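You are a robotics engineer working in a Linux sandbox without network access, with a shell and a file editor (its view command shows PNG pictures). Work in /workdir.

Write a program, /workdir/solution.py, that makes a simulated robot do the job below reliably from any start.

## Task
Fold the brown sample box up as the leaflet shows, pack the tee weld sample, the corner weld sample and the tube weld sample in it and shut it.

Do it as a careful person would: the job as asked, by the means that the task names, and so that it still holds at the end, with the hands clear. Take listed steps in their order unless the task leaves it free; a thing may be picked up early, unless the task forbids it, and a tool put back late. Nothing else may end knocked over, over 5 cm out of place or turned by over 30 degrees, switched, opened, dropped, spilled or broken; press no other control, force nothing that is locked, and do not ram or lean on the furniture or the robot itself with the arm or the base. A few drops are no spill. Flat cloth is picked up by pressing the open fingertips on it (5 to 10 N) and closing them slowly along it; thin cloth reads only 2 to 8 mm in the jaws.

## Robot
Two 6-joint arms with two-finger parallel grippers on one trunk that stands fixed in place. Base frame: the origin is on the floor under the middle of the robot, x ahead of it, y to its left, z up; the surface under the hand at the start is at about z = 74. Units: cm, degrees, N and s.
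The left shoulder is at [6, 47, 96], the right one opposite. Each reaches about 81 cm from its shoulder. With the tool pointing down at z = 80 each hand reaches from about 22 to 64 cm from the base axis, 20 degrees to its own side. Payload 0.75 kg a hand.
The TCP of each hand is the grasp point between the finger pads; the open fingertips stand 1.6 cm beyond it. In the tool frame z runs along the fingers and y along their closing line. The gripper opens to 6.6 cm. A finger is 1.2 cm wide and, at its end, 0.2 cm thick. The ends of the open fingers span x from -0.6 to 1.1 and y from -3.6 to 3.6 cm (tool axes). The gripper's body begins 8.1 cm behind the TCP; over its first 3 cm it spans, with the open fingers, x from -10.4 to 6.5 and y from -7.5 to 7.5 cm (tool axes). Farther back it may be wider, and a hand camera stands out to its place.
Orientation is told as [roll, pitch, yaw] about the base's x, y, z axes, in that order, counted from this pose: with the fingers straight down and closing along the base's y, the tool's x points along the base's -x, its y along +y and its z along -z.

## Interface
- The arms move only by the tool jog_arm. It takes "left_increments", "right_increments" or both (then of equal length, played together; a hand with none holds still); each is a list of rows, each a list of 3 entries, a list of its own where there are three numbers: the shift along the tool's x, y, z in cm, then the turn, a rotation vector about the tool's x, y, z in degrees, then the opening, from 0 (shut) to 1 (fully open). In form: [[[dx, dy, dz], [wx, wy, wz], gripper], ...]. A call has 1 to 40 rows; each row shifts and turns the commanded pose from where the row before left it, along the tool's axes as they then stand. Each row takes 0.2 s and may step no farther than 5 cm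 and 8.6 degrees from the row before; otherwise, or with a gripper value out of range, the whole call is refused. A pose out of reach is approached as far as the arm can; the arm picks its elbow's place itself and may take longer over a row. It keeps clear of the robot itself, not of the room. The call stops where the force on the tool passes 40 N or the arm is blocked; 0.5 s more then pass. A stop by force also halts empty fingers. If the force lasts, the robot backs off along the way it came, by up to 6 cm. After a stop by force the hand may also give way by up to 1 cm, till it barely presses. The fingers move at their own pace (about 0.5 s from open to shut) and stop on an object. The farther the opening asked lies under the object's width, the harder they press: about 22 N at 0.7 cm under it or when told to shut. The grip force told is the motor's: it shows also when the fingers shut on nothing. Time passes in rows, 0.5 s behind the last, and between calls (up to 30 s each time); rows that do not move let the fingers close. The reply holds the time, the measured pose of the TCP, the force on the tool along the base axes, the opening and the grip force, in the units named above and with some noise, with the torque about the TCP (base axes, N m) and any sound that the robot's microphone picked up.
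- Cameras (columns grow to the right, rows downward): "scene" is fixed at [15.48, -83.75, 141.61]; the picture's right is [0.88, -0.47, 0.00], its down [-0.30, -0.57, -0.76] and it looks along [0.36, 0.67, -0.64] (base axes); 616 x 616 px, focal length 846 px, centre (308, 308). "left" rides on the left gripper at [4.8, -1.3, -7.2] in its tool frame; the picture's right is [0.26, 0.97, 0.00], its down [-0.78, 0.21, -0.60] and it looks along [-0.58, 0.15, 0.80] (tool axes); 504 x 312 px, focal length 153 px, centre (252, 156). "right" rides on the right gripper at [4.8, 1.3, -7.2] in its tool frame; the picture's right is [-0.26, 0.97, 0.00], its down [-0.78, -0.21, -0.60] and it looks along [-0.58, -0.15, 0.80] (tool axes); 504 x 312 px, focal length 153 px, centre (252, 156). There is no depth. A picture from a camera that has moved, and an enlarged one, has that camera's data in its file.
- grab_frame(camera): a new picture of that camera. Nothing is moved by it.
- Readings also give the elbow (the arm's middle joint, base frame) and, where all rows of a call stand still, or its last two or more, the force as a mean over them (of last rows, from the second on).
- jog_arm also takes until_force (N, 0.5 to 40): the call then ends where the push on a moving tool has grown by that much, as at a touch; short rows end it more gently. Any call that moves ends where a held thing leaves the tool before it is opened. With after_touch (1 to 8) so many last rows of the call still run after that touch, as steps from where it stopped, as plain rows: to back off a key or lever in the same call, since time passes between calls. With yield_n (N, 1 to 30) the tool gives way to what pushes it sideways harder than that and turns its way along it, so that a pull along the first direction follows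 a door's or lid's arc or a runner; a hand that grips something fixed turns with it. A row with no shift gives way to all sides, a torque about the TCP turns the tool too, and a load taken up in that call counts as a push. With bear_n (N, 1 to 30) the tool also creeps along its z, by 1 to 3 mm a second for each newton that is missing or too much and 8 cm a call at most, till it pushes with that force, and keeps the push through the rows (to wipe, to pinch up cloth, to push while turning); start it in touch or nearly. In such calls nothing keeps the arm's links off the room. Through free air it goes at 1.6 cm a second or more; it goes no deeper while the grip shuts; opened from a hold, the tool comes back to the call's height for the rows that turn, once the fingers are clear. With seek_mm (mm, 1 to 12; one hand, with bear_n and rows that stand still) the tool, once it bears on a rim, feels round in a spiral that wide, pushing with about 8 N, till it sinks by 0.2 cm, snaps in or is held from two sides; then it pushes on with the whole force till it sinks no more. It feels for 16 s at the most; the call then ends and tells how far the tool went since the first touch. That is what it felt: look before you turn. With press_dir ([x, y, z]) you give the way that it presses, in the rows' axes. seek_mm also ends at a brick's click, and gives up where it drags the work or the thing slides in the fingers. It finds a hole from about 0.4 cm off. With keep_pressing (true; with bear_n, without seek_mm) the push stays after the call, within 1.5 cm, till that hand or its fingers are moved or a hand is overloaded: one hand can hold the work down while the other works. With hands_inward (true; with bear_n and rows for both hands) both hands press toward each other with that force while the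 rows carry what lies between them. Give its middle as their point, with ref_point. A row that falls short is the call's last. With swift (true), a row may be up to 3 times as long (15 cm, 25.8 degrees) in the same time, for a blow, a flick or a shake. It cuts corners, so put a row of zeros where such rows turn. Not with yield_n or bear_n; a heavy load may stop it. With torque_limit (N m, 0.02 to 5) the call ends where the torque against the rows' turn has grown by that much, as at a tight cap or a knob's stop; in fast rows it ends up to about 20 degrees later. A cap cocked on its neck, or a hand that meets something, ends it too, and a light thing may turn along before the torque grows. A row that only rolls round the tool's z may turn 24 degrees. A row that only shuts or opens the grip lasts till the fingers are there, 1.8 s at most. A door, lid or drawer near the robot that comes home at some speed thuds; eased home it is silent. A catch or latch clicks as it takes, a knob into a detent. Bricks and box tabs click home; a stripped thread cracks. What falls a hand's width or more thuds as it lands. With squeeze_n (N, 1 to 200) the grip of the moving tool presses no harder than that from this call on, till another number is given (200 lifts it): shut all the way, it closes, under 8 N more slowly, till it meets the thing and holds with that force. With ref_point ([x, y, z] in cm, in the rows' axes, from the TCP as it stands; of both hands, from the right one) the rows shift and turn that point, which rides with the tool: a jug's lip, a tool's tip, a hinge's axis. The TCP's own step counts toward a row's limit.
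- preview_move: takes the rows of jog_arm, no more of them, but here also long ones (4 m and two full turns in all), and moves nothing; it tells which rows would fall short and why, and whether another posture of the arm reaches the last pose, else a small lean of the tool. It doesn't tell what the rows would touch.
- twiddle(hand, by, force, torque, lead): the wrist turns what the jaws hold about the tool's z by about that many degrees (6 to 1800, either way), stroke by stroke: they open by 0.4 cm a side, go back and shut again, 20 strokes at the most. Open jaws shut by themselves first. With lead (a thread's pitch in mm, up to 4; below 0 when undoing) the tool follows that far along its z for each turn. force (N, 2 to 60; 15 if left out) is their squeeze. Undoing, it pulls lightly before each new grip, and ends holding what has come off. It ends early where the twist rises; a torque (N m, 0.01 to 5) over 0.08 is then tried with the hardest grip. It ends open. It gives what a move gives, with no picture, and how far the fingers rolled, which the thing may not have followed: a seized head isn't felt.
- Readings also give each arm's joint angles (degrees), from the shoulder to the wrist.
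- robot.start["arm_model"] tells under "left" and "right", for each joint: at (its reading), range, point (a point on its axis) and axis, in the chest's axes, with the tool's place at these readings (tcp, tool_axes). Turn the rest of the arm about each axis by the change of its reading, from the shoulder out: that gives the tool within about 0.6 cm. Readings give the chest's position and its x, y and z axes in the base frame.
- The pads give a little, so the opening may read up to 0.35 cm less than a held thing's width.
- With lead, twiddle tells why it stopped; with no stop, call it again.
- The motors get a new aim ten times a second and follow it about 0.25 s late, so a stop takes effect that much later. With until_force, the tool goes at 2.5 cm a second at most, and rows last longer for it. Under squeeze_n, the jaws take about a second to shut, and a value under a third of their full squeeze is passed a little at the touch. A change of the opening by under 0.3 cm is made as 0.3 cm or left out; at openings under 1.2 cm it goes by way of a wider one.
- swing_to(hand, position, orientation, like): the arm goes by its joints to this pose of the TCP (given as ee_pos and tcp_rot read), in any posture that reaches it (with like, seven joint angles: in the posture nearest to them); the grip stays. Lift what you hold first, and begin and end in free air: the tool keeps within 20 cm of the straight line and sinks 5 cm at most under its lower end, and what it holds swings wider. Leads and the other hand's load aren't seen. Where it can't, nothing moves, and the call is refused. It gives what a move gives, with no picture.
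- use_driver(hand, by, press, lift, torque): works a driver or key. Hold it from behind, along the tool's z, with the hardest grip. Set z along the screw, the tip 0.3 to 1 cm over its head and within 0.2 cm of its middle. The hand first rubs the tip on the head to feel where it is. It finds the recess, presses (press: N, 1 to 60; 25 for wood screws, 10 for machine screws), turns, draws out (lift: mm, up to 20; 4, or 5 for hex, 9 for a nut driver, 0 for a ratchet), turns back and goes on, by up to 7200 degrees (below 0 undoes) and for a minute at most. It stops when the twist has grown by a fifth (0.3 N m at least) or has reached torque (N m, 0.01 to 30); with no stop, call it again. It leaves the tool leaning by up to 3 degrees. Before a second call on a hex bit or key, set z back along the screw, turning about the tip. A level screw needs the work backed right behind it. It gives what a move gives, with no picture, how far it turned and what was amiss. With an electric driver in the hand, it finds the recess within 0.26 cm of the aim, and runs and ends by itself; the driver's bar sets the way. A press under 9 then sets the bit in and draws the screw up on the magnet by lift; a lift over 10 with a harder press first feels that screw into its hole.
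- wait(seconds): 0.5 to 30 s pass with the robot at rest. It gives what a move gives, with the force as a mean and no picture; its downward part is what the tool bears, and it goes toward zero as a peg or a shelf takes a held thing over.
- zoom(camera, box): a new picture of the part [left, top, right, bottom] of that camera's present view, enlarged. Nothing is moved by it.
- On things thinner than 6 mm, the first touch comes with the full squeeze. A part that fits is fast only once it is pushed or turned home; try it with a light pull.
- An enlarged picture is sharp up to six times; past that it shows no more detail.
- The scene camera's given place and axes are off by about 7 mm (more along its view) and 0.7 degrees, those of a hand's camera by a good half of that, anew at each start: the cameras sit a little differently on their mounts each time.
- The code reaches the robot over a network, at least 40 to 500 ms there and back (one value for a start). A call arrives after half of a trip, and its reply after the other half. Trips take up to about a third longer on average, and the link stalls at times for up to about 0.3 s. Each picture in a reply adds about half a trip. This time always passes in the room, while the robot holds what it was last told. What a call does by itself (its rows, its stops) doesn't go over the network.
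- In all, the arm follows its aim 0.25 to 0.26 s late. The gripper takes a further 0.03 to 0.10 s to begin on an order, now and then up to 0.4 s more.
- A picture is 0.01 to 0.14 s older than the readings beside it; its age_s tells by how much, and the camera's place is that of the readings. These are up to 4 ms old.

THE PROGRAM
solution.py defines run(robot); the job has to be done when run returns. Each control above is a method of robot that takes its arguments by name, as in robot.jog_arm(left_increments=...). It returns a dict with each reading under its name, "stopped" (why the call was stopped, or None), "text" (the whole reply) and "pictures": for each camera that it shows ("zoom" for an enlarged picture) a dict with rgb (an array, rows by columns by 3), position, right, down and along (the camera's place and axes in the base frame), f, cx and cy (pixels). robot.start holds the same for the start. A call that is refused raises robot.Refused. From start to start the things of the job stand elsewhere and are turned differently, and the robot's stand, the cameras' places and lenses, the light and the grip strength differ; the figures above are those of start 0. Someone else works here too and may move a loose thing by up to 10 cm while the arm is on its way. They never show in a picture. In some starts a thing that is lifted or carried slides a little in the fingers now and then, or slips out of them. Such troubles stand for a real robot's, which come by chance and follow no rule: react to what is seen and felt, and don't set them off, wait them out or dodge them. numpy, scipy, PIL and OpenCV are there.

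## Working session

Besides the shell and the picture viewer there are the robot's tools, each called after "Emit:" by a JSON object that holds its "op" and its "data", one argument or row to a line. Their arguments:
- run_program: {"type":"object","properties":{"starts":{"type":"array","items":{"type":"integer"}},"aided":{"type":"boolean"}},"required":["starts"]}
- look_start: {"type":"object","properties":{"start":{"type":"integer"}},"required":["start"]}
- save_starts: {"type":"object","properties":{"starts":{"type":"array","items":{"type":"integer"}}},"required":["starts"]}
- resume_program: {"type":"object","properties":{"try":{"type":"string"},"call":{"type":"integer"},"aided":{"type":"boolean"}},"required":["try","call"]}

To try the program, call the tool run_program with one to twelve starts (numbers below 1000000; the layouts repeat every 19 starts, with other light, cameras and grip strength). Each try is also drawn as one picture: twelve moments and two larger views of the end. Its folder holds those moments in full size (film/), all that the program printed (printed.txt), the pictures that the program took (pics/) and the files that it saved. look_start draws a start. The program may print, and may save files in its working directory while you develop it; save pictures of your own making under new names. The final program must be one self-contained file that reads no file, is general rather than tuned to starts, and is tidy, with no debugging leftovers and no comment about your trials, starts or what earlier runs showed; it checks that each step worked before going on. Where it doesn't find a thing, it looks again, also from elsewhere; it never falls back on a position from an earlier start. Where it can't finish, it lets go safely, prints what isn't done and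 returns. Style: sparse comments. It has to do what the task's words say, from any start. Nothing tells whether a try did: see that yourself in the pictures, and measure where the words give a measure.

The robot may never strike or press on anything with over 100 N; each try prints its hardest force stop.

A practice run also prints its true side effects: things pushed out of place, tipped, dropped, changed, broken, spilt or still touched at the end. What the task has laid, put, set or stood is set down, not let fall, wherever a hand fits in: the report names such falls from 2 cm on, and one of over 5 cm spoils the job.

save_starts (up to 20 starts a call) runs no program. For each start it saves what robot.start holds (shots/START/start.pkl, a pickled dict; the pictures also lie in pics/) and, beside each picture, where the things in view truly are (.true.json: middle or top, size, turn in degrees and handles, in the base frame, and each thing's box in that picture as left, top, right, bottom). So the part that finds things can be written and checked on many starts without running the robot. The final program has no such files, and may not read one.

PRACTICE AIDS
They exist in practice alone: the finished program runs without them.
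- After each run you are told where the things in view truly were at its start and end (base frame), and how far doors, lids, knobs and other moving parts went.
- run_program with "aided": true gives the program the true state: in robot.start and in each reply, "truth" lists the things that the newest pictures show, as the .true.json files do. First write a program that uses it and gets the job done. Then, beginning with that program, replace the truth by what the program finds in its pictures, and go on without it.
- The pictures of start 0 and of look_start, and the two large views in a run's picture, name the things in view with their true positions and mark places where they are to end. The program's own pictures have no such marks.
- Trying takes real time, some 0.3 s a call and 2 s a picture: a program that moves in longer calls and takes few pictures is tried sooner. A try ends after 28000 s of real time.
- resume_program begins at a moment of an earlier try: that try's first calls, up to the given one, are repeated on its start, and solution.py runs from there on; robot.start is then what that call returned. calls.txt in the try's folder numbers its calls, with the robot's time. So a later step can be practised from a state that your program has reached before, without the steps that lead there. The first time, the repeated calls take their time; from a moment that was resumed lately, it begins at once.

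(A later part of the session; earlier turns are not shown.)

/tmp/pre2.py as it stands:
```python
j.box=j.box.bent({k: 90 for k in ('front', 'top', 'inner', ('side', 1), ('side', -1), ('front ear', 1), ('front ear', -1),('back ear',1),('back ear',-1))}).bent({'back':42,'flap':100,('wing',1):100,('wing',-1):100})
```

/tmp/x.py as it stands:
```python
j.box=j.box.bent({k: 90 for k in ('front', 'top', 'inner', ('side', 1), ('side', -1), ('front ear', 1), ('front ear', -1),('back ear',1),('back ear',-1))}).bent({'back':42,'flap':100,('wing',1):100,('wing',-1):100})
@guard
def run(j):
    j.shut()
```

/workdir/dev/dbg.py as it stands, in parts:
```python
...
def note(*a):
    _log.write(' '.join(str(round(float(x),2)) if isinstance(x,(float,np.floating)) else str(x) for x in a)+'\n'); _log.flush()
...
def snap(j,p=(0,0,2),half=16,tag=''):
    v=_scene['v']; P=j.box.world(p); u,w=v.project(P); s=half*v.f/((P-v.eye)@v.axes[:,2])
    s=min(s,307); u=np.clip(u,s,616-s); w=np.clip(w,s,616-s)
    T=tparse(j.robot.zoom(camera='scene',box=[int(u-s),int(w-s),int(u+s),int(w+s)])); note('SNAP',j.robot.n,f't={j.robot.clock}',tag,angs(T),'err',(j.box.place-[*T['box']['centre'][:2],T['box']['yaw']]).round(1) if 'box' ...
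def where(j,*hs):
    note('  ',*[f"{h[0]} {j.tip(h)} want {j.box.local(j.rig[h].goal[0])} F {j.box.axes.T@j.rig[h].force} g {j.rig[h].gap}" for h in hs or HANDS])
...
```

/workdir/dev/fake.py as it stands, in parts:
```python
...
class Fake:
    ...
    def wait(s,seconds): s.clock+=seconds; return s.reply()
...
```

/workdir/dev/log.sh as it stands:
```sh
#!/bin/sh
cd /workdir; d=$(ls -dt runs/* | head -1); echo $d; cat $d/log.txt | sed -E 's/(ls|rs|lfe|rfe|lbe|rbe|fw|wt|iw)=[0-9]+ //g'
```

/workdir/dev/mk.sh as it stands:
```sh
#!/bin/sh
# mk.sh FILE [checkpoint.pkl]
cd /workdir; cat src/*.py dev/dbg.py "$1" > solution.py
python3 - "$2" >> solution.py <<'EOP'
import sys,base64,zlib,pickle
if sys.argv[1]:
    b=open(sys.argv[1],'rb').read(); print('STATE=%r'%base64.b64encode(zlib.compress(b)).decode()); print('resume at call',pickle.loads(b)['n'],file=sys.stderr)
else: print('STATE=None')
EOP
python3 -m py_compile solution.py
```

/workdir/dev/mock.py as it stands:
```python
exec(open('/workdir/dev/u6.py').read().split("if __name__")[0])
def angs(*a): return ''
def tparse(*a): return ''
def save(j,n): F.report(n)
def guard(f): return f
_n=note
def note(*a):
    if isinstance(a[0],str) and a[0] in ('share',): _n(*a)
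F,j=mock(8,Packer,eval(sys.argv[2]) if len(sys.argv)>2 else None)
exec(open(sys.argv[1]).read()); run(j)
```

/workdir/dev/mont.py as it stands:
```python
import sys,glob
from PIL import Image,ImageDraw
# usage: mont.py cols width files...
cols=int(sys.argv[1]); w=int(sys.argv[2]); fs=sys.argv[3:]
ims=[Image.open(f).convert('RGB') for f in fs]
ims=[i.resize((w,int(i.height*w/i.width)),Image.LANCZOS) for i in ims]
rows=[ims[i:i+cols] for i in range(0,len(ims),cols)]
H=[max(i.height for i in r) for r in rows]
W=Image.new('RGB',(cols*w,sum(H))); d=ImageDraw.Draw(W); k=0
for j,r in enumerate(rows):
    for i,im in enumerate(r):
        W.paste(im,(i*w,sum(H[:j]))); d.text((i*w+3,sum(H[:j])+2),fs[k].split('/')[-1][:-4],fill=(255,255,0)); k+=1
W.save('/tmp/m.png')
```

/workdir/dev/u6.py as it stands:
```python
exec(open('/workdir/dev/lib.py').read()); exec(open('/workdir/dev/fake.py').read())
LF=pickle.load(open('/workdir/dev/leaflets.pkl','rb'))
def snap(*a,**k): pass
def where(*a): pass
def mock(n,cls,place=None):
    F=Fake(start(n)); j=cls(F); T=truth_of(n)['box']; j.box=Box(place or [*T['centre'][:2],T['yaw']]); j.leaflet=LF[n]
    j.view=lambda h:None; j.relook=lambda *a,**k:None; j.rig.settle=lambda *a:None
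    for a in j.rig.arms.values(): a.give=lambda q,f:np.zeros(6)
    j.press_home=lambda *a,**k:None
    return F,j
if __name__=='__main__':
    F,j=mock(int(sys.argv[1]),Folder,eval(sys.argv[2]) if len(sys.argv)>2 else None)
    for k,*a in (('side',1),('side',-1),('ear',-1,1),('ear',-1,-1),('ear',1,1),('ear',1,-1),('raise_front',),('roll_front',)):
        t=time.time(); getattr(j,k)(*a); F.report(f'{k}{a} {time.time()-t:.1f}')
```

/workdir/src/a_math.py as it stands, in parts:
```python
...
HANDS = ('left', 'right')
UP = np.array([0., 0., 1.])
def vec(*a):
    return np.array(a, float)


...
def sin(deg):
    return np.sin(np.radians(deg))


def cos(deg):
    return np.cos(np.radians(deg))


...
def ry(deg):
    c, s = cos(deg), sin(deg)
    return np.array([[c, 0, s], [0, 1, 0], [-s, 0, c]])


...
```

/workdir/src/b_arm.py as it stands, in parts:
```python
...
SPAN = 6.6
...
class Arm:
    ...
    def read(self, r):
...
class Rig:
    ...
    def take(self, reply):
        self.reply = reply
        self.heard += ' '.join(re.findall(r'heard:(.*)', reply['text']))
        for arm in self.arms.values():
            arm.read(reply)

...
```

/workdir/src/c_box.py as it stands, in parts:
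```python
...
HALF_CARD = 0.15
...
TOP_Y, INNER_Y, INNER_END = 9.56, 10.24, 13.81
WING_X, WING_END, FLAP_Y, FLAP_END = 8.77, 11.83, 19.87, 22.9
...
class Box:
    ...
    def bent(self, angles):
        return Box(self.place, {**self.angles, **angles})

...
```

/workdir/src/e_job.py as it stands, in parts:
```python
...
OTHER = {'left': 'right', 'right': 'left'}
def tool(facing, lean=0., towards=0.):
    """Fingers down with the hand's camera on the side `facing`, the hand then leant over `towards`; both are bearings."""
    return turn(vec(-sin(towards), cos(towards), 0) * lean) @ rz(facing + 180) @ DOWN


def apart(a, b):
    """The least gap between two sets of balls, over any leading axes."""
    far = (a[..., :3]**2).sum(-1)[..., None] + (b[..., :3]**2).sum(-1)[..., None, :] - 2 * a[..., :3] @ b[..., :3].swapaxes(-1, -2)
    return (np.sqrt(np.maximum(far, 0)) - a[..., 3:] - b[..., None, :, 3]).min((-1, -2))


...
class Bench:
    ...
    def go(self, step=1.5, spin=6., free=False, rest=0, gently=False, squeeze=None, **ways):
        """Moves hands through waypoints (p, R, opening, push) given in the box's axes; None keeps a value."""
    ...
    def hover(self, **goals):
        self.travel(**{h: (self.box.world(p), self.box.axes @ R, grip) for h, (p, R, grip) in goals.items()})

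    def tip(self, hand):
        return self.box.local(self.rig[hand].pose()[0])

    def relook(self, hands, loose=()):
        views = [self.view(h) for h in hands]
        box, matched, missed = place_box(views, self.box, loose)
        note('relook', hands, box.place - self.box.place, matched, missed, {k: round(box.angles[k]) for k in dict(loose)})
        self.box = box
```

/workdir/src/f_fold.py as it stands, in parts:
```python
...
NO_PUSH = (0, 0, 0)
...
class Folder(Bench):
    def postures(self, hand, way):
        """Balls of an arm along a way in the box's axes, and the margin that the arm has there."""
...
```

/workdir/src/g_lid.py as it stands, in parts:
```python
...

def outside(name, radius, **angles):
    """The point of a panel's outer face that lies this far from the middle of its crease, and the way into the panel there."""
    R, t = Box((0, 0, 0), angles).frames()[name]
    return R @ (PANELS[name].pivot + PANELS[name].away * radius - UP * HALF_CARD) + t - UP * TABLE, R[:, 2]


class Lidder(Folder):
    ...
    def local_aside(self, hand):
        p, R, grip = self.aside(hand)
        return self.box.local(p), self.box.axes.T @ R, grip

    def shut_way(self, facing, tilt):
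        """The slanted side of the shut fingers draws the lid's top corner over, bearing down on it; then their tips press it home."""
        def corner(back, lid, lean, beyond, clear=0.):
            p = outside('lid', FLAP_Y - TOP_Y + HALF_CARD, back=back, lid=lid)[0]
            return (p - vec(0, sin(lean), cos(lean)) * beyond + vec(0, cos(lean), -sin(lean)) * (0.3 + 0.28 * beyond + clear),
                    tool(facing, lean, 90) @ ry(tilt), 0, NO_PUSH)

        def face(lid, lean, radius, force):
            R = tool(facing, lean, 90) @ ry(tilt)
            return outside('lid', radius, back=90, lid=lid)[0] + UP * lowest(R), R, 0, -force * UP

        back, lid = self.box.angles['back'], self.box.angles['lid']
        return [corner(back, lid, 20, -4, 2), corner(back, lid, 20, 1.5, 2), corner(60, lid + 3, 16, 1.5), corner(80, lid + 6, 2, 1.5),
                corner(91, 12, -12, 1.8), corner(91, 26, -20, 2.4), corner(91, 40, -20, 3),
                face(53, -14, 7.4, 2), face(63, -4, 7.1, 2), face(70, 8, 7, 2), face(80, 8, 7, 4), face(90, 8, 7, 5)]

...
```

```bash
cd /workdir; dev/log.sh
```

```text
runs/074_start8
share left 10.68 [(180, -15), (0, 60, -70)]
SNAP 398 t=636.5 ajar bw=91 lid=66 lw=97 rw=95 fl=58 box=[34.1, -2.0]-33 err [ 0.2  0.1 -1.7]
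   l [-0.01 -0.94  6.97] want [ 0.   -0.88  6.75] F [12.1  -6.58 -1.3 ] g 0.0 r [ 13.81 -28.08  19.95] want [ 14.18 -27.99  20.  ] F [ 1.25  4.52 -1.4 ] g 6.56
SNAP 400 t=642.9 ready bw=91 lid=66 lw=97 rw=95 fl=58 box=[34.1, -2.0]-33 err [ 0.2  0.1 -1.7]
CHECKPOINT ready call 400 t 642.9
SNAP 402 t=647.1 pushed bw=87 lid=68 lw=97 rw=95 fl=94 box=[34.4, -2.0]-33 err [-0.1  0.1 -1.7]
   l [ 0.13 -0.45  7.13] want [ 0.   -0.88  6.75] F [ 7.49 -1.5   1.  ] g 0.0 r [ 0.74 -4.79  4.98] want [-0.   -4.73  5.35] F [ -0.67 -12.02   4.2 ] g 0.0
SNAP 404 t=649.2 in bw=89 lid=69 lw=97 rw=95 fl=95 box=[34.6, -2.1]-34 err [-0.3  0.2 -0.7]
   l [ 0.39 -0.7   6.75] want [ 0.   -1.22  5.58] F [-13.63   9.66  19.3 ] g 0.0 r [ 0.93 -4.91  4.36] want [-0.   -4.73  4.85] F [ 2.8  -9.13  5.2 ] g 0.0
SNAP 406 t=651.2 free bw=88 lid=81 lw=96 rw=95 fl=46 box=[34.4, -2.6]-36 err [-0.1  0.7  1.3]
   l [ 0.23 -1.41  5.62] want [ 0.   -1.22  5.58] F [-1.85  1.27  4.2 ] g 0.0 r [  0.26 -10.18   7.56] want [ -0. -10.   8.] F [-1.01  6.72 -7.8 ] g 0.0
SNAP 408 t=653.6 down bw=91 lid=85 lw=96 rw=95 fl=29 box=[34.3, -2.5]-36 err [-0.   0.6  1.3]
   l [-0.08 -1.56  4.81] want [-0.   -1.35  4.37] F [ 1.33 -0.17 11.6 ] g 0.0 r [  0.24 -10.21   7.66] want [ -0. -10.   8.] F [-0.62  5.29 -7.6 ] g 0.0
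SNAP 410 t=656.5 after bw=52 lid=47 lw=96 rw=95 fl=47 box=[34.2, -2.7]-36 err [0.1 0.8 1.3]
SNAP 412 t=660.3 after bw=52 lid=47 lw=96 rw=95 fl=47 box=[34.2, -2.7]-36 err [0.1 0.8 1.3]
SNAP 414 t=671.1 after bw=52 lid=47 lw=96 rw=95 fl=47 box=[34.2, -2.7]-36 err [0.1 0.8 1.3]
SNAP 416 t=692.0 after bw=52 lid=47 lw=96 rw=95 fl=47 box=[34.2, -2.7]-36 err [0.1 0.8 1.3]
```

```bash
cd /workdir; cat > dev/f3.py <<'E'
@guard
def run(j):
    way, R = j.shut_way(180,-15), tool(0,60,-70)
    hand, other = 'left', 'right'
    p = way[-3][0] - UP*0.15
    j.go(left=(p - UP*(j.tip(hand)[2]-p[2]),),step=0.3,rest=1); snap(j,(0,0,5),13,'ajar'); where(j)
    tuck=[]
    for flap, radius, force in ((60, 2.0, 0.5), (85, 1.8, 2), (104, 1.7, 4)):
        q, inward = outside('flap', radius, back=89, lid=71, flap=flap)
        tuck.append((q - inward * 0.3, R, 0, (0,force,0)))
    j.go(right=[(tuck[0][0]-vec(0,2,0),)]+tuck,step=0.5,rest=2); snap(j,(0,0,5),13,'pushed'); where(j)
    j.go(left=way[-2], right=(tuck[-1][0]*[1,1,0] + UP * 5.0,), step=0.3, rest=1)
    snap(j, (0, 0, 5), 13, 'in'); where(j)
    j.go(right=[(vec(0, -6, 5.2), None, None, NO_PUSH), (vec(0,-10,8),)])
    snap(j, (0, 0, 5), 13, 'free'); where(j)
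    j.go(left=way[-1], step=0.3, rest=3)
    snap(j, (0, 0, 5), 13, 'down'); where(j)
    j.go(left=[(None, None, None, NO_PUSH), (way[-1][0] + UP * 12,)])
    for t in (3, 10, 20, 1):
        snap(j, (0, 0, 5), 13, 'after')
        j.rig.take(j.robot.wait(seconds=t))
E
dev/mk.sh dev/f3.py runs/074_start8/ck_ready.pkl
```

```text
resume at call 400
```

Emit:
{"op": "resume_program", "data": {
  "try": "074_start8",
  "call": 400,
  "aided": true
}}

```text
start 8: the program ran to its end; ended at 695 s after 19 calls; force stops 0; side effects: none; picture: runs/075_start8/film.png
truly, at the start (base frame, cm): brown sample box middle [36.2, -3.8, 74.1], turned -35.0 degrees; tee weld sample middle [39.6, 24.8, 75.0], turned -35.0 degrees; brown sample box inside top [36.3, -3.6, 74.3], turned -35.0 degrees; corner weld sample middle [23.7, 20.0, 75.0], turned 99.0 degrees; tube weld sample middle [62.7, -18.0, 75.0], turned 59.0 degrees; brown sample box right front ear middle [40.7, -16.5, 74.1], turned to -0.0 degrees (shut 90.0, open 0.0); brown sample box right side middle [45.2, -10.2, 74.1], turned to 0.0 degrees (shut 90.0, open 0.0); brown sample box wall top middle [30.4, -11.8, 74.1], turned to -0.0 degrees (shut 90.0, open 0.0); brown sample box front wall middle [31.7, -10.0, 74.1], turned to -0.0 degrees (shut 90.0, open 0.0); brown sample box inner wall middle [29.1, -13.7, 74.1], turned to -0.0 degrees (shut 90.0, open 0.0); brown sample box right back ear middle [49.6, -4.0, 74.1], turned to 0.0 degrees (shut 90.0, open 0.0); brown sample box left lid wing middle [36.6, 14.3, 74.1], turned to 0.0 degrees (shut 90.0, open 0.0); brown sample box left back ear middle [31.5, 8.8, 74.1], turned to 0.0 degrees (shut 90.0, open 0.0); brown sample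 box back wall middle [40.6, 2.5, 74.1], turned to -0.0 degrees (shut 90.0, open 0.0); brown sample box left front ear middle [22.6, -3.7, 74.1], turned to -0.0 degrees (shut 90.0, open 0.0); brown sample box left side middle [27.1, 2.7, 74.1], turned to 0.0 degrees (shut 90.0, open 0.0)
truly, at the end (base frame, cm): brown sample box middle [34.5, -1.8, 74.1], turned -32.0 degrees; tee weld sample middle [30.8, 1.0, 75.3], turned 57.0 degrees; brown sample box inside top [34.6, -1.7, 74.3], turned -32.0 degrees; corner weld sample middle [34.8, -1.6, 75.3], turned 57.0 degrees; tube weld sample middle [39.5, -4.2, 75.3], turned -31.0 degrees; brown sample box wall top middle [31.6, -6.3, 78.1], turned to 80.2 degrees (shut 90.0, open 0.0); brown sample box lid flap middle [37.1, 2.4, 88.2], turned to 45.3 degrees (shut 90.0, open 0.0); brown sample box front wall middle [31.5, -6.6, 76.1], turned to 89.3 degrees (shut 90.0, open 0.0); brown sample box inner wall middle [31.8, -6.0, 76.3], turned to 98.6 degrees (shut 90.0, open 0.0); brown sample box right front ear middle [37.3, -9.9, 76.0], turned to 89.5 degrees (shut 90.0, open 0.0); brown sample box lid middle [38.3, 4.2, 82.3], turned to 48.7 degrees (shut 90.0, open 0.0); brown sample box right lid wing middle [44.8, -1.6, 82.3], turned to 94.2 degrees (shut 90.0, open 0.0); brown sample box left lid wing middle [30.3, 7.6, 82.3], turned to 96.3 degrees (shut 90.0, open 0.0); brown sample box left side middle [26.7, 3.1, 76.1], turned to 89.5 degrees (shut 90.0, open 0.0); brown sample box right side middle [42.2, -6.7, 76.1], turned to 91.4 degrees (shut 90.0, open 0.0); brown sample box back wall middle [38.2, 4.0, 75.7], turned to 51.7 degrees (shut 90.0, open 0.0)
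truly, parts that move: brown sample box right front ear turns from 90 (shut) to 0 (open) degrees: -0 at the start, -0 to 89.5 on the way, 89.5 at the end; brown sample box right side turns from 90 (shut) to 0 (open) degrees: 0 at the start, 0 to 91.4 on the way, 91.4 at the end; brown sample box wall top turns from 90 (shut) to 0 (open) degrees: -0 at the start, -0 to 80.2 on the way, 80.2 at the end; brown sample box front wall turns from 90 (shut) to 0 (open) degrees: -0 at the start, -0 to 89.3 on the way, 89.3 at the end; brown sample box inner wall turns from 90 (shut) to 0 (open) degrees: -0 at the start, -0 to 98.6 on the way, 98.6 at the end; brown sample box right back ear turns from 90 (shut) to 0 (open) degrees: 0 at the start, 0 to 90.9 on the way, 90.1 at the end; brown sample box left lid wing turns from 90 (shut) to 0 (open) degrees: 0 at the start, 0 to 96.9 on the way, 96.3 at the end; brown sample box left back ear turns from 90 (shut) to 0 (open) degrees: 0 at the start, 0 to 90.3 on the way, 90.3 at the end
```

```bash
cd /workdir; dev/log.sh
```

```text
runs/075_start8
SNAP 402 t=644.4 ajar bw=91 lid=72 lw=97 rw=95 fl=58 box=[34.2, -2.0]-33 err [ 0.1  0.1 -1.7]
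   l [-0.05 -0.9   6.29] want [ 0.   -0.88  6.24] F [ 0.41 -0.94  4.4 ] g 0.0 r [ 0.34 -9.94  8.02] want [  0. -10.   8.] F [-0.51 -6.81  4.2 ] g 0.0
SNAP 404 t=648.6 pushed bw=85 lid=80 lw=97 rw=94 fl=69 box=[34.8, -1.3]-32 err [-0.5 -0.6 -2.7]
   l [0.18 0.13 6.04] want [ 0.   -0.88  6.24] F [-0.49  2.46  5.1 ] g 0.0 r [ 0.82 -4.36  5.94] want [-0.   -4.6   5.94] F [  0.76 -14.08  10.3 ] g 0.0
SNAP 406 t=650.5 in bw=85 lid=81 lw=96 rw=94 fl=65 box=[35.0, -1.1]-32 err [-0.7 -0.8 -2.7]
   l [0.36 0.25 5.92] want [ 0.   -1.22  5.58] F [-18.48  14.2   14.  ] g 0.0 r [ 0.92 -4.17  5.73] want [-0.  -4.6  5. ] F [  1.4  -20.45  17.1 ] g 0.0
SNAP 408 t=652.5 free bw=91 lid=81 lw=96 rw=94 fl=54 box=[34.5, -1.4]-32 err [-0.2 -0.5 -2.7]
   l [-0.07 -0.94  5.33] want [ 0.   -1.22  5.58] F [-8.22  6.59  4.5 ] g 0.0 r [  0.3  -10.06   7.62] want [ -0. -10.   8.] F [-0.53  6.2  -7.8 ] g 0.0
SNAP 410 t=655.0 down bw=91 lid=86 lw=96 rw=94 fl=23 box=[34.5, -1.4]-32 err [-0.2 -0.5 -2.7]
   l [-0.04 -1.12  4.79] want [-0.   -1.35  4.37] F [ 1.37  1.19 13.1 ] g 0.0 r [  0.3  -10.18   7.64] want [ -0. -10.   8.] F [ 0.05  6.24 -6.9 ] g 0.0
SNAP 412 t=657.8 after bw=52 lid=49 lw=96 rw=94 fl=45 box=[34.5, -1.8]-32 err [-0.2 -0.1 -2.7]
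SNAP 414 t=661.6 after bw=52 lid=49 lw=96 rw=94 fl=45 box=[34.5, -1.8]-32 err [-0.2 -0.1 -2.7]
SNAP 416 t=672.4 after bw=52 lid=49 lw=96 rw=94 fl=45 box=[34.5, -1.8]-32 err [-0.2 -0.1 -2.7]
SNAP 418 t=693.3 after bw=52 lid=49 lw=96 rw=94 fl=45 box=[34.5, -1.8]-32 err [-0.2 -0.1 -2.7]
```

```bash
cd /workdir
cat > dev/f3.py <<'E'
def jaws(rear, front, facing, tilt, push):
    d = rear - front
    lean = -np.degrees(np.arctan2(d[2], d[1]))
    return (rear + front) / 2 + UP * 0.5 * abs(sin(tilt)), tool(facing, lean, 90) @ ry(tilt), np.linalg.norm(d) / SPAN, push
def q_way(facing, tilt):
    top = lambda lid: outside('lid', 8.1, back=90, lid=lid)[0] + UP * 0.05
    on = lambda lid, flap, r: outside('flap', r, back=90, lid=lid, flap=flap)[0]
    way = [(top(67) + UP * 0.5 * abs(sin(tilt)), tool(facing, 10, 90) @ ry(tilt), 0, (0, 0, -2))]
    for rear, front, push in ((top(67), top(67) + vec(0, -3.9, 0.7), (0, 0, -2)), (top(67), on(67, 55, 2.1), (0, 0, -2)), (top(67), on(67, 85, 2), (0, 1, -2)),
                        (top(67), on(67, 115, 1.8), (0, 2, -2)), (top(81), on(81, 108, 1.7), (0, 2, -3)),
                        (top(84), vec(0, -5.4, 4.3), (0, 0, -4)), (top(91), vec(0, -5.5, 4.3), (0, 0, -6))):
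        way.append(jaws(rear, front, facing, tilt, push))
    return way
@guard
def run(j):
    way = q_way(180,-15)
    note(j.postures('left', way)[1], [round(np.degrees(np.arcsin(R[2,1]))) for _,R,_,_ in way],[round(w[2]*SPAN,1) for w in way])
    j.hover(right=j.local_aside('right'))
    j.go(left=way[0],step=0.3)
    for k,w in enumerate(way[1:]):
        j.go(left=w,step=0.25,spin=3,rest=1); snap(j,(0,0,5),13,k); where(j,'left')
    j.go(left=[(None, None, None, NO_PUSH), (way[-1][0] + UP * 12,)])
    for t in (3, 10, 20, 1):
        snap(j, (0, 0, 5), 13, 'after')
        j.rig.take(j.robot.wait(seconds=t))
E
dev/mk.sh dev/f3.py runs/074_start8/ck_ready.pkl
```

```text
resume at call 400
```

Emit:
{"op": "resume_program", "data": {
  "try": "074_start8",
  "call": 400,
  "aided": true
}}

```text
start 8: the program ran to its end; ended at 659 s after 11 calls; force stops 0; side effects: lab box lid is still touched; picture: runs/076_start8/film.png
truly, at the start (base frame, cm): brown sample box middle [36.2, -3.8, 74.1], turned -35.0 degrees; tee weld sample middle [39.6, 24.8, 75.0], turned -35.0 degrees; brown sample box inside top [36.3, -3.6, 74.3], turned -35.0 degrees; corner weld sample middle [23.7, 20.0, 75.0], turned 99.0 degrees; tube weld sample middle [62.7, -18.0, 75.0], turned 59.0 degrees; brown sample box right front ear middle [40.7, -16.5, 74.1], turned to -0.0 degrees (shut 90.0, open 0.0); brown sample box right side middle [45.2, -10.2, 74.1], turned to 0.0 degrees (shut 90.0, open 0.0); brown sample box wall top middle [30.4, -11.8, 74.1], turned to -0.0 degrees (shut 90.0, open 0.0); brown sample box front wall middle [31.7, -10.0, 74.1], turned to -0.0 degrees (shut 90.0, open 0.0); brown sample box inner wall middle [29.1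, -13.7, 74.1], turned to -0.0 degrees (shut 90.0, open 0.0); brown sample box right back ear middle [49.6, -4.0, 74.1], turned to 0.0 degrees (shut 90.0, open 0.0); brown sample box left lid wing middle [36.6, 14.3, 74.1], turned to 0.0 degrees (shut 90.0, open 0.0); brown sample box left back ear middle [31.5, 8.8, 74.1], turned to 0.0 degrees (shut 90.0, open 0.0); brown sample box back wall middle [40.6, 2.5, 74.1], turned to -0.0 degrees (shut 90.0, open 0.0); brown sample box left front ear middle [22.6, -3.7, 74.1], turned to -0.0 degrees (shut 90.0, open 0.0); brown sample box left side middle [27.1, 2.7, 74.1], turned to 0.0 degrees (shut 90.0, open 0.0)
truly, at the end (base frame, cm): brown sample box middle [32.6, -4.4, 74.1], turned -33.0 degrees; corner weld sample middle [32.9, -4.1, 75.3], turned 56.0 degrees; tube weld sample middle [37.6, -6.7, 75.3], turned -31.0 degrees; brown sample box lid middle [33.2, -3.5, 79.8], turned to 75.0 degrees (shut 90.0, open 0.0); brown sample box lid flap middle [29.9, -8.5, 80.6], turned to 58.3 degrees (shut 90.0, open 0.0); brown sample box wall top middle [29.7, -8.9, 78.1], turned to 80.2 degrees (shut 90.0, open 0.0); brown sample box back wall middle [35.8, 0.5, 76.1], turned to 85.2 degrees (shut 90.0, open 0.0); brown sample box inner wall middle [29.9, -8.6, 76.3], turned to 98.6 degrees (shut 90.0, open 0.0); brown sample box right lid wing middle [40.0, -8.7, 78.6], turned to 94.6 degrees (shut 90.0, open 0.0); brown sample box front wall middle [29.5, -9.2, 76.1], turned to 89.3 degrees (shut 90.0, open 0.0); brown sample box right side middle [40.2, -9.4, 76.1], turned to 91.4 degrees (shut 90.0, open 0.0); brown sample box right front ear middle [35.3, -12.5, 76.0], turned to 89.5 degrees (shut 90.0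, open 0.0); sample box leaflet middle [68.1, 24.0, 87.3], turned -33.0 degrees
truly, parts that move: brown sample box right front ear turns from 90 (shut) to 0 (open) degrees: -0 at the start, -0 to 89.5 on the way, 89.5 at the end; brown sample box right side turns from 90 (shut) to 0 (open) degrees: 0 at the start, 0 to 91.4 on the way, 91.4 at the end; brown sample box wall top turns from 90 (shut) to 0 (open) degrees: -0 at the start, -0 to 80.2 on the way, 80.2 at the end; brown sample box front wall turns from 90 (shut) to 0 (open) degrees: -0 at the start, -0 to 89.3 on the way, 89.3 at the end; brown sample box inner wall turns from 90 (shut) to 0 (open) degrees: -0 at the start, -0 to 98.6 on the way, 98.6 at the end; brown sample box right back ear turns from 90 (shut) to 0 (open) degrees: 0 at the start, 0 to 90.9 on the way, 90.9 at the end; brown sample box left lid wing turns from 90 (shut) to 0 (open) degrees: 0 at the start, 0 to 96.8 on the way, 96.8 at the end; brown sample box left back ear turns from 90 (shut) to 0 (open) degrees: 0 at the start, 0 to 90.5 on the way, 90.2 at the end
```

```bash
cd /workdir; dev/log.sh; d=$(ls -dt runs/* | head -1); python3 dev/mont.py 4 450 $(ls $d/pics/*zoom.png | tail -11 | head -8)
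```

```text
runs/076_start8
-9 [-10, -10, 4, 18, 27, 37, 15, -3] [0.0, np.float64(4.0), np.float64(4.0), np.float64(3.3), np.float64(2.5), np.float64(2.6), np.float64(3.1), np.float64(3.1)]
SNAP 404 t=653.1 0 bw=91 lid=64 lw=97 rw=95 fl=58 box=[32.5, -4.5]-33 err [ 1.8  2.6 -1.7]
   l [-0.   -3.32  7.6 ] want [-0.   -3.7   7.89] F [-12.61   8.54   1.6 ] g 3.97
SNAP 406 t=655.1 1 bw=91 lid=70 lw=97 rw=95 fl=58 box=[32.5, -4.5]-33 err [ 1.8  2.6 -1.7]
   l [ 0.03 -3.7   7.34] want [-0.   -3.72  7.39] F [-12.19  10.04   2.2 ] g 4.0
SNAP 408 t=657.1 2 bw=88 lid=76 lw=97 rw=95 fl=58 box=[32.5, -4.5]-33 err [ 1.8  2.6 -1.7]
   l [ 0.14 -3.03  7.02] want [-0.   -3.33  7.03] F [-15.48  12.15   1.8 ] g 3.29
SNAP 410 t=658.9 3 bw=85 lid=75 lw=97 rw=95 fl=58 box=[32.6, -4.4]-33 err [ 1.7  2.5 -1.7]
   l [ 0.61 -1.57  7.03] want [ 0.   -2.84  6.98] F [-17.67  13.91   3.1 ] g 2.46
TROUBLE the left hand cannot reach [32. -5. 79.]
SNAP 411 t=658.9  bw=85 lid=75 lw=97 rw=95 fl=58 box=[32.6, -4.4]-33 err [ 1.7  2.5 -1.7]
   l [ 0.61 -1.57  7.03] want [-0.   -3.25  5.34] F [-17.67  13.91   3.1 ] g 2.46 r [ 14.23 -27.9   19.99] want [ 14.18 -27.99  20.  ] F [-1.32 -5.29 -1.3 ] g 6.59
```

View /tmp/m.png

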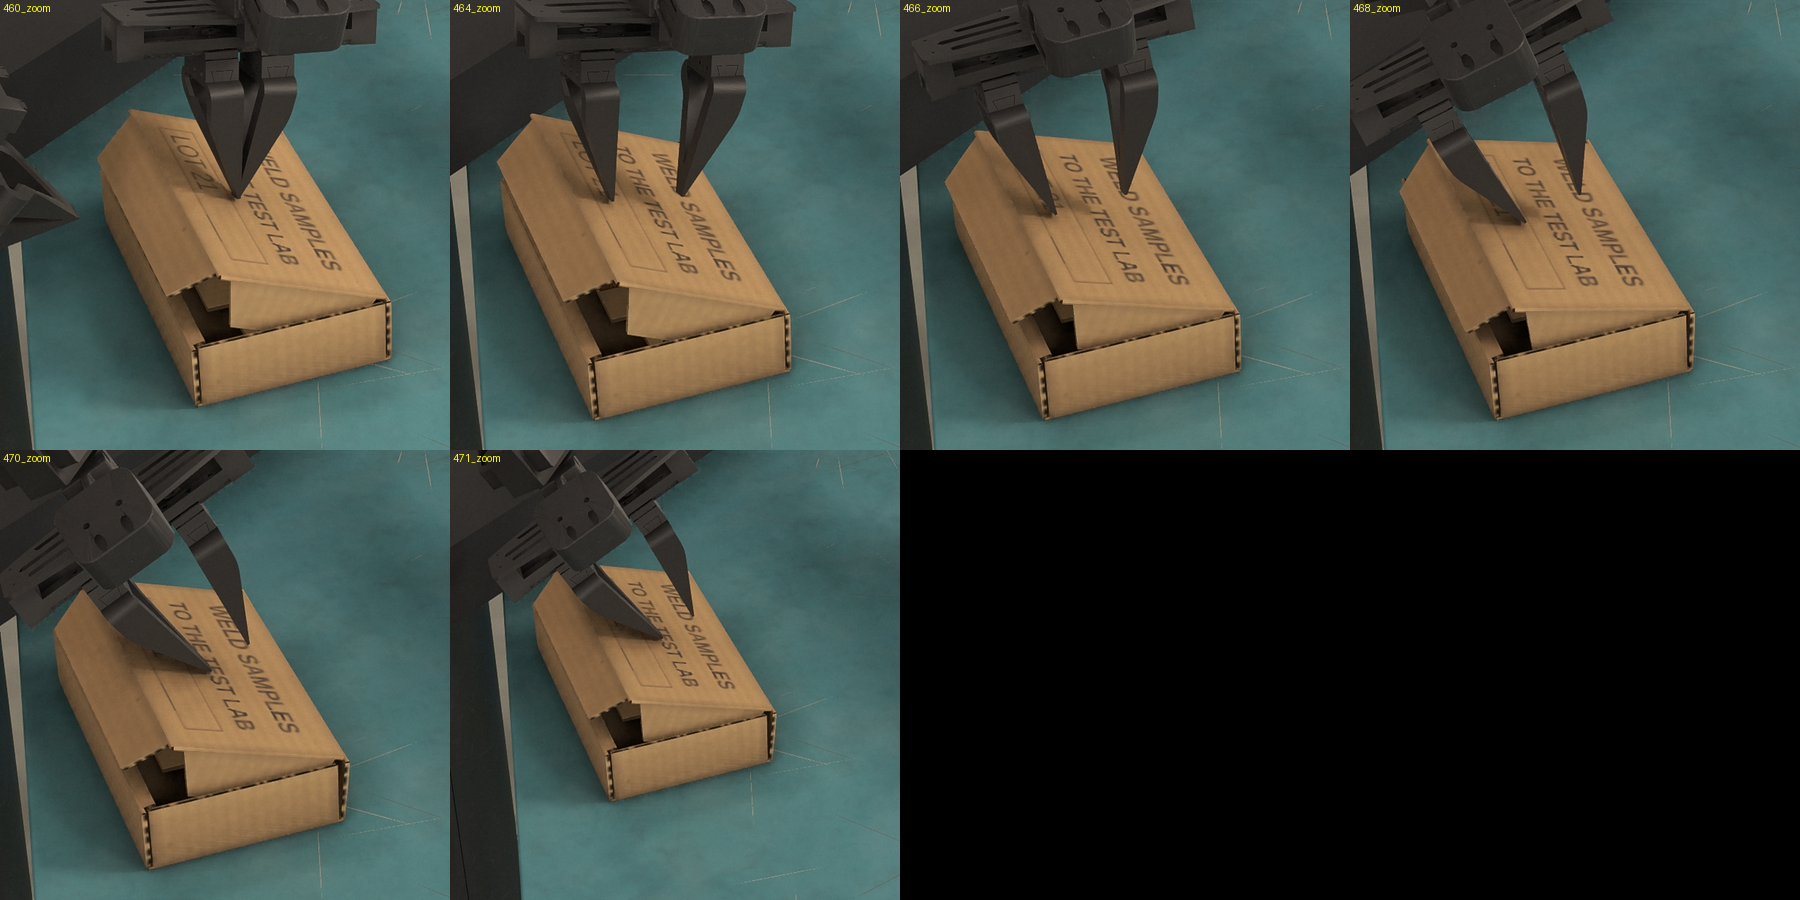

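```bash
cd /workdir
python3 - <<'E'
s=open('src/g_lid.py').read()
i=s.index('    def shut_way(')
s=s[:i]+'''    def on_lid(self, lid, lean, facing, tilt, push):
        R = tool(facing, lean, 90) @ ry(tilt)
        p = outside('lid', 4.9, back=90, lid=lid)[0] + UP * 0.5 * abs(sin(tilt))
        return p + vec(0, cos(lean), -sin(lean)) * STRADDLE / 2, R, STRADDLE / SPAN, push

    def shut_way(self, facing, tilt):
        """One finger draws the lid's top corner over with its slanted side, bearing down on it; the other ends up behind the back wall."""
        def corner(back, lid, lean, beyond, clear=0.):
            p = outside('lid', FLAP_Y - TOP_Y + HALF_CARD, back=back, lid=lid)[0]
            return (p - vec(0, sin(lean), cos(lean)) * beyond + vec(0, cos(lean), -sin(lean)) * (0.3 + 0.28 * beyond + clear + STRADDLE / 2),
                    tool(facing, lean, 90) @ ry(tilt), STRADDLE / SPAN, NO_PUSH)

        back, lid = self.box.angles['back'], self.box.angles['lid']
        return [corner(back, lid, 20, -4, 2), corner(back, lid, 20, 1.5, 2), corner(60, lid + 3, 16, 1.5), corner(80, lid + 6, 4, 1.7),
                corner(91, 12, -8, 2.5), corner(91, 24, -15, 4), corner(91, 35, -17, 5.2),
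                *[self.on_lid(lid, lean, facing, tilt, (0, 0, -2.5)) for lid, lean in ((46, -8), (56, 8), (62, 20), (66, 32))]]

    def tuck_way(self, lid, facing, lean, towards):
        """The shut fingertips push the flap in while the lid stands a little open, and go down with it."""
        R, way, rest = tool(facing, lean, towards), [], self.box.angles['flap']
        for lid, flap, radius, force in ((lid, rest - 35, 2.5, 0), (lid, rest, 2, 0), (lid, (rest + 108) / 2, 1.9, 3), (lid, 108, 1.8, 5), (79, 104, 1.6, 5)):
            p, inward = outside('flap', radius, back=89, lid=lid, flap=flap)
            way.append((p - inward * 0.3, R, 0, vec(0, force, 0)))
        return [(way[0][0] + vec(0, -3, 1), R, 0, NO_PUSH), *way]

    def shut(self):
        best = (0,)
        for hand in HANDS:
            tucks = [(k, *self.postures(OTHER[hand], self.tuck_way(66, *k)[::2])) for k in product(range(0, 360, 45), (20, 35, 50, 60), range(-130, -49, 20))]
            for kind in product((0, 180), (0, 15, -15, 30, -30)):
                way = self.shut_way(*kind)
                margin, balls = self.postures(hand, way)[1], self.postures(hand, way[-1:])[0]
                for k, swept, room in tucks if margin > 0 else ():
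                    least = min(margin, room, 3, apart(balls, swept).min()) if room > 0 else 0
                    if least > 0:
                        best = max(best, (9 + least - abs(kind[1]) / 40 - abs(k[2] + 90) / 100 - 0.3 * abs(sin(k[0])), hand, kind, k), key=lambda b: b[0])
        _, hand, kind, k = best
        note('share', best)
        other, way = OTHER[hand], self.shut_way(*kind)
        self.hover(**{hand: way[0][:3], other: self.local_aside(other)})
        self.go(**{hand: way[1:7]}, step=0.7, spin=4)
        snap(self, (0, 0, 5), 13, 'broken'); where(self)
        self.go(**{hand: way[7:]}, step=0.7, spin=4)
        snap(self, (0, 0, 5), 13, 'ajar'); where(self)
        self.box = self.box.bent({'back': 91, 'lid': 64})
        self.hover(**{other: self.tuck_way(64, *k)[0][:3]})
        self.relook(HANDS, {'lid': 6, 'flap': 8})
        snap(self, (0, 0, 5), 13, 'ready'); save(self, 'ready')
        tuck = self.tuck_way(self.box.angles['lid'] + 1, *k)
        self.go(**{other: tuck[1:-1], hand: (None, None, None, (0, -2, -2.5))}, step=0.5, rest=1)
        snap(self, (0, 0, 5), 13, 'pushed'); where(self)
        self.go(**{hand: self.on_lid(80, 32, *kind, (0, -3, -6)), other: tuck[-1]}, step=0.3, rest=1)
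        snap(self, (0, 0, 5), 13, 'in'); where(self)
        self.go(**{hand: self.on_lid(84, 32, *kind, (0, 0, -6)), other: [(vec(0, -5.8, 5), None, None, NO_PUSH), tuck[0]]})
        snap(self, (0, 0, 5), 13, 'free'); where(self)
        self.go(**{hand: self.on_lid(91, 32, *kind, (0, 0, -5))}, step=0.3, rest=3)
        snap(self, (0, 0, 5), 13, 'down'); where(self)
        self.go(**{hand: [(None, None, None, NO_PUSH), (way[-1][0] + vec(0, 1, 10),)]})
        for t in (3, 10, 20, 1):
            snap(self, (0, 0, 5), 13, 'after')
            self.rig.take(self.robot.wait(seconds=t))
'''
s=s.replace("def outside(","STRADDLE = 6.\n\n\ndef outside(")
open('src/g_lid.py','w').write(s)
E
cat > dev/f3.py <<'E'
@guard
def run(j):
    j.box=j.box.bent({'flap':60})
    j.shut()
E
cat /tmp/pre2.py dev/f3.py > /tmp/x.py; python3 dev/mock.py /tmp/x.py "(34,-2,-33)"; dev/mk.sh dev/f3.py runs/071_start8/ck_packed.pkl
```

```text
share (np.float64(12.0), 'left', (180, 0), (0, 20, -90))
ready          t=16 apart/easeL/easeR/lowL/lowR [ 8.8 14.9 18.8  8.7 16.7]resume at call 394
```

Emit:
{"op": "resume_program", "data": {
  "try": "071_start8",
  "call": 394,
  "aided": true
}}

```text
start 8: the program ran to its end; ended at 691 s after 26 calls; force stops 0; side effects: none; picture: runs/077_start8/film.png
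truly, at the start (base frame, cm): brown sample box middle [36.2, -3.8, 74.1], turned -35.0 degrees; tee weld sample middle [39.6, 24.8, 75.0], turned -35.0 degrees; brown sample box inside top [36.3, -3.6, 74.3], turned -35.0 degrees; corner weld sample middle [23.7, 20.0, 75.0], turned 99.0 degrees; tube weld sample middle [62.7, -18.0, 75.0], turned 59.0 degrees; brown sample box right front ear middle [40.7, -16.5, 74.1], turned to -0.0 degrees (shut 90.0, open 0.0); brown sample box right side middle [45.2, -10.2, 74.1], turned to 0.0 degrees (shut 90.0, open 0.0); brown sample box wall top middle [30.4, -11.8, 74.1], turned to -0.0 degrees (shut 90.0, open 0.0); brown sample box front wall middle [31.7, -10.0, 74.1], turned to -0.0 degrees (shut 90.0, open 0.0); brown sample box inner wall middle [29.1, -13.7, 74.1], turned to -0.0 degrees (shut 90.0, open 0.0); brown sample box right back ear middle [49.6, -4.0, 74.1], turned to 0.0 degrees (shut 90.0, open 0.0); brown sample box left lid wing middle [36.6, 14.3, 74.1], turned to 0.0 degrees (shut 90.0, open 0.0); brown sample box left back ear middle [31.5, 8.8, 74.1], turned to 0.0 degrees (shut 90.0, open 0.0); brown sample box back wall middle [40.6, 2.5, 74.1], turned to -0.0 degrees (shut 90.0, open 0.0); brown sample box left front ear middle [22.6, -3.7, 74.1], turned to -0.0 degrees (shut 90.0, open 0.0); brown sample box left side middle [27.1, 2.7, 74.1], turned to 0.0 degrees (shut 90.0, open 0.0)
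truly, at the end (base frame, cm): brown sample box middle [34.0, -1.9, 74.1], turned -35.0 degrees; brown sample box inside top [34.0, -1.7, 74.3], turned -35.0 degrees; brown sample box wall top middle [30.9, -6.3, 78.1], turned to 80.2 degrees (shut 90.0, open 0.0); brown sample box front wall middle [30.7, -6.5, 76.1], turned to 89.3 degrees (shut 90.0, open 0.0); brown sample box inner wall middle [31.1, -5.9, 76.3], turned to 98.6 degrees (shut 90.0, open 0.0); brown sample box lid flap middle [31.4, -5.6, 75.9], turned to 83.0 degrees (shut 90.0, open 0.0); brown sample box right front ear middle [36.4, -10.1, 76.0], turned to 89.5 degrees (shut 90.0, open 0.0); brown sample box lid middle [34.4, -1.3, 77.7], turned to 96.4 degrees (shut 90.0, open 0.0); brown sample box back wall middle [37.2, 2.9, 76.1], turned to 87.0 degrees (shut 90.0, open 0.0); brown sample box right lid wing middle [41.3, -6.4, 76.3], turned to 93.2 degrees (shut 90.0, open 0.0); brown sample box right side middle [41.4, -7.1, 76.1], turned to 91.4 degrees (shut 90.0, open 0.0); brown sample box left lid wing middle [27.2, 3.5, 76.3], turned to 95.0 degrees (shut 90.0, open 0.0); brown sample box left side middle [26.4, 3.4, 76.1], turned to 89.8 degrees (shut 90.0, open 0.0); sample box leaflet middle [68.1, 24.0, 87.3], turned -33.0 degrees
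truly, parts that move: brown sample box right front ear turns from 90 (shut) to 0 (open) degrees: -0 at the start, -0 to 89.5 on the way, 89.5 at the end; brown sample box right side turns from 90 (shut) to 0 (open) degrees: 0 at the start, 0 to 91.4 on the way, 91.4 at the end; brown sample box wall top turns from 90 (shut) to 0 (open) degrees: -0 at the start, -0 to 80.2 on the way, 80.2 at the end; brown sample box front wall turns from 90 (shut) to 0 (open) degrees: -0 at the start, -0 to 89.3 on the way, 89.3 at the end; brown sample box inner wall turns from 90 (shut) to 0 (open) degrees: -0 at the start, -0 to 98.6 on the way, 98.6 at the end; brown sample box right back ear turns from 90 (shut) to 0 (open) degrees: 0 at the start, 0 to 91 on the way, 89.4 at the end; brown sample box left lid wing turns from 90 (shut) to 0 (open) degrees: 0 at the start, 0 to 96.9 on the way, 95 at the end; brown sample box left back ear turns from 90 (shut) to 0 (open) degrees: 0 at the start, 0 to 90.6 on the way, 89.3 at the end
```

```bash
cd /workdir; dev/log.sh
```

```text
runs/077_start8
share (np.float64(11.862886793466645), 'left', (180, 0), (0, 20, -90))
SNAP 397 t=633.5 broken bw=91 lid=35 lw=97 rw=95 fl=58 box=[34.2, -1.9]-34 err [ 0.1 -0.  -0.7]
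   l [0.23 5.79 9.37] want [-0.    5.62  9.03] F [-16.96   9.54   1.5 ] g 5.97 r [ 13.83 -28.08  19.93] want [ 14.18 -27.99  20.  ] F [2.19 6.14 0.9 ] g 6.56
SNAP 399 t=637.1 ajar bw=91 lid=60 lw=97 rw=95 fl=58 box=[34.2, -1.9]-34 err [ 0.1 -0.  -0.7]
   l [0.12 3.85 4.72] want [0.   3.78 4.6 ] F [ 2.12 -0.6   5.9 ] g 6.02 r [ 13.83 -28.11  19.92] want [ 14.18 -27.99  20.  ] F [ 1.79  5.14 -0.7 ] g 6.56
relook ('left', 'right') [-0.2  -0.49  0.45] 224 8 {'lid': 62, 'flap': 61}
SNAP 403 t=639.6 ready bw=91 lid=60 lw=97 rw=95 fl=58 box=[34.2, -1.9]-34 err [-0.1 -0.5 -0.3]
CHECKPOINT ready call 403 t 639.6
SNAP 405 t=643.7 pushed bw=83 lid=72 lw=97 rw=95 fl=103 box=[33.9, -2.0]-35 err [ 0.2 -0.4  0.7]
   l [-0.27  3.81  4.65] want [-0.08  4.3   4.6 ] F [ 7.68  2.94 -0.5 ] g 5.97 r [ 0.34 -3.89  7.22] want [-0.   -4.15  7.18] F [ -0.9  -19.98   2.6 ] g 0.0
SNAP 407 t=646.5 in bw=86 lid=84 rw=94 fl=101 box=[34.0, -1.9]-35 err [ 0.1 -0.5  0.7]
   l [-0.05  3.25  3.47] want [0.   3.39 3.47] F [-11.74   8.7    9.4 ] g 6.08 r [ 0.37 -4.42  4.65] want [ 0.   -4.76  4.59] F [ 2.1  -1.84  5.2 ] g 0.0
SNAP 409 t=648.8 free bw=87 lid=95 lw=95 rw=93 fl=84 box=[34.0, -1.8]-35 err [ 0.1 -0.6  0.7]
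   l [-0.28  3.44  2.37] want [-0.    3.34  3.13] F [-4.37 -1.04  6.1 ] g 6.05 r [ 0.26 -8.92 10.36] want [ 0.   -8.88 10.42] F [-0.32  9.7  -3.6 ] g 0.0
SNAP 411 t=650.6 down bw=87 lid=96 lw=95 rw=93 fl=83 box=[34.0, -1.8]-35 err [ 0.1 -0.6  0.7]
   l [-0.26  3.4   2.24] want [0.   3.29 2.53] F [-2.28  0.14  7.1 ] g 6.02 r [ 0.22 -9.01 10.35] want [ 0.   -8.88 10.42] F [-0.35  7.26 -3.3 ] g 0.0
SNAP 413 t=653.6 after bw=87 lid=96 rw=93 fl=83 box=[34.0, -1.9]-35 err [ 0.1 -0.5  0.7]
SNAP 415 t=657.4 after bw=87 lid=96 lw=95 rw=93 fl=83 box=[34.0, -1.9]-35 err [ 0.1 -0.5  0.7]
SNAP 417 t=668.2 after bw=87 lid=96 lw=95 rw=93 fl=83 box=[34.0, -1.9]-35 err [ 0.1 -0.5  0.7]
SNAP 419 t=689.1 after bw=87 lid=96 lw=95 rw=93 fl=83 box=[34.0, -1.9]-35 err [ 0.1 -0.5  0.7]
```

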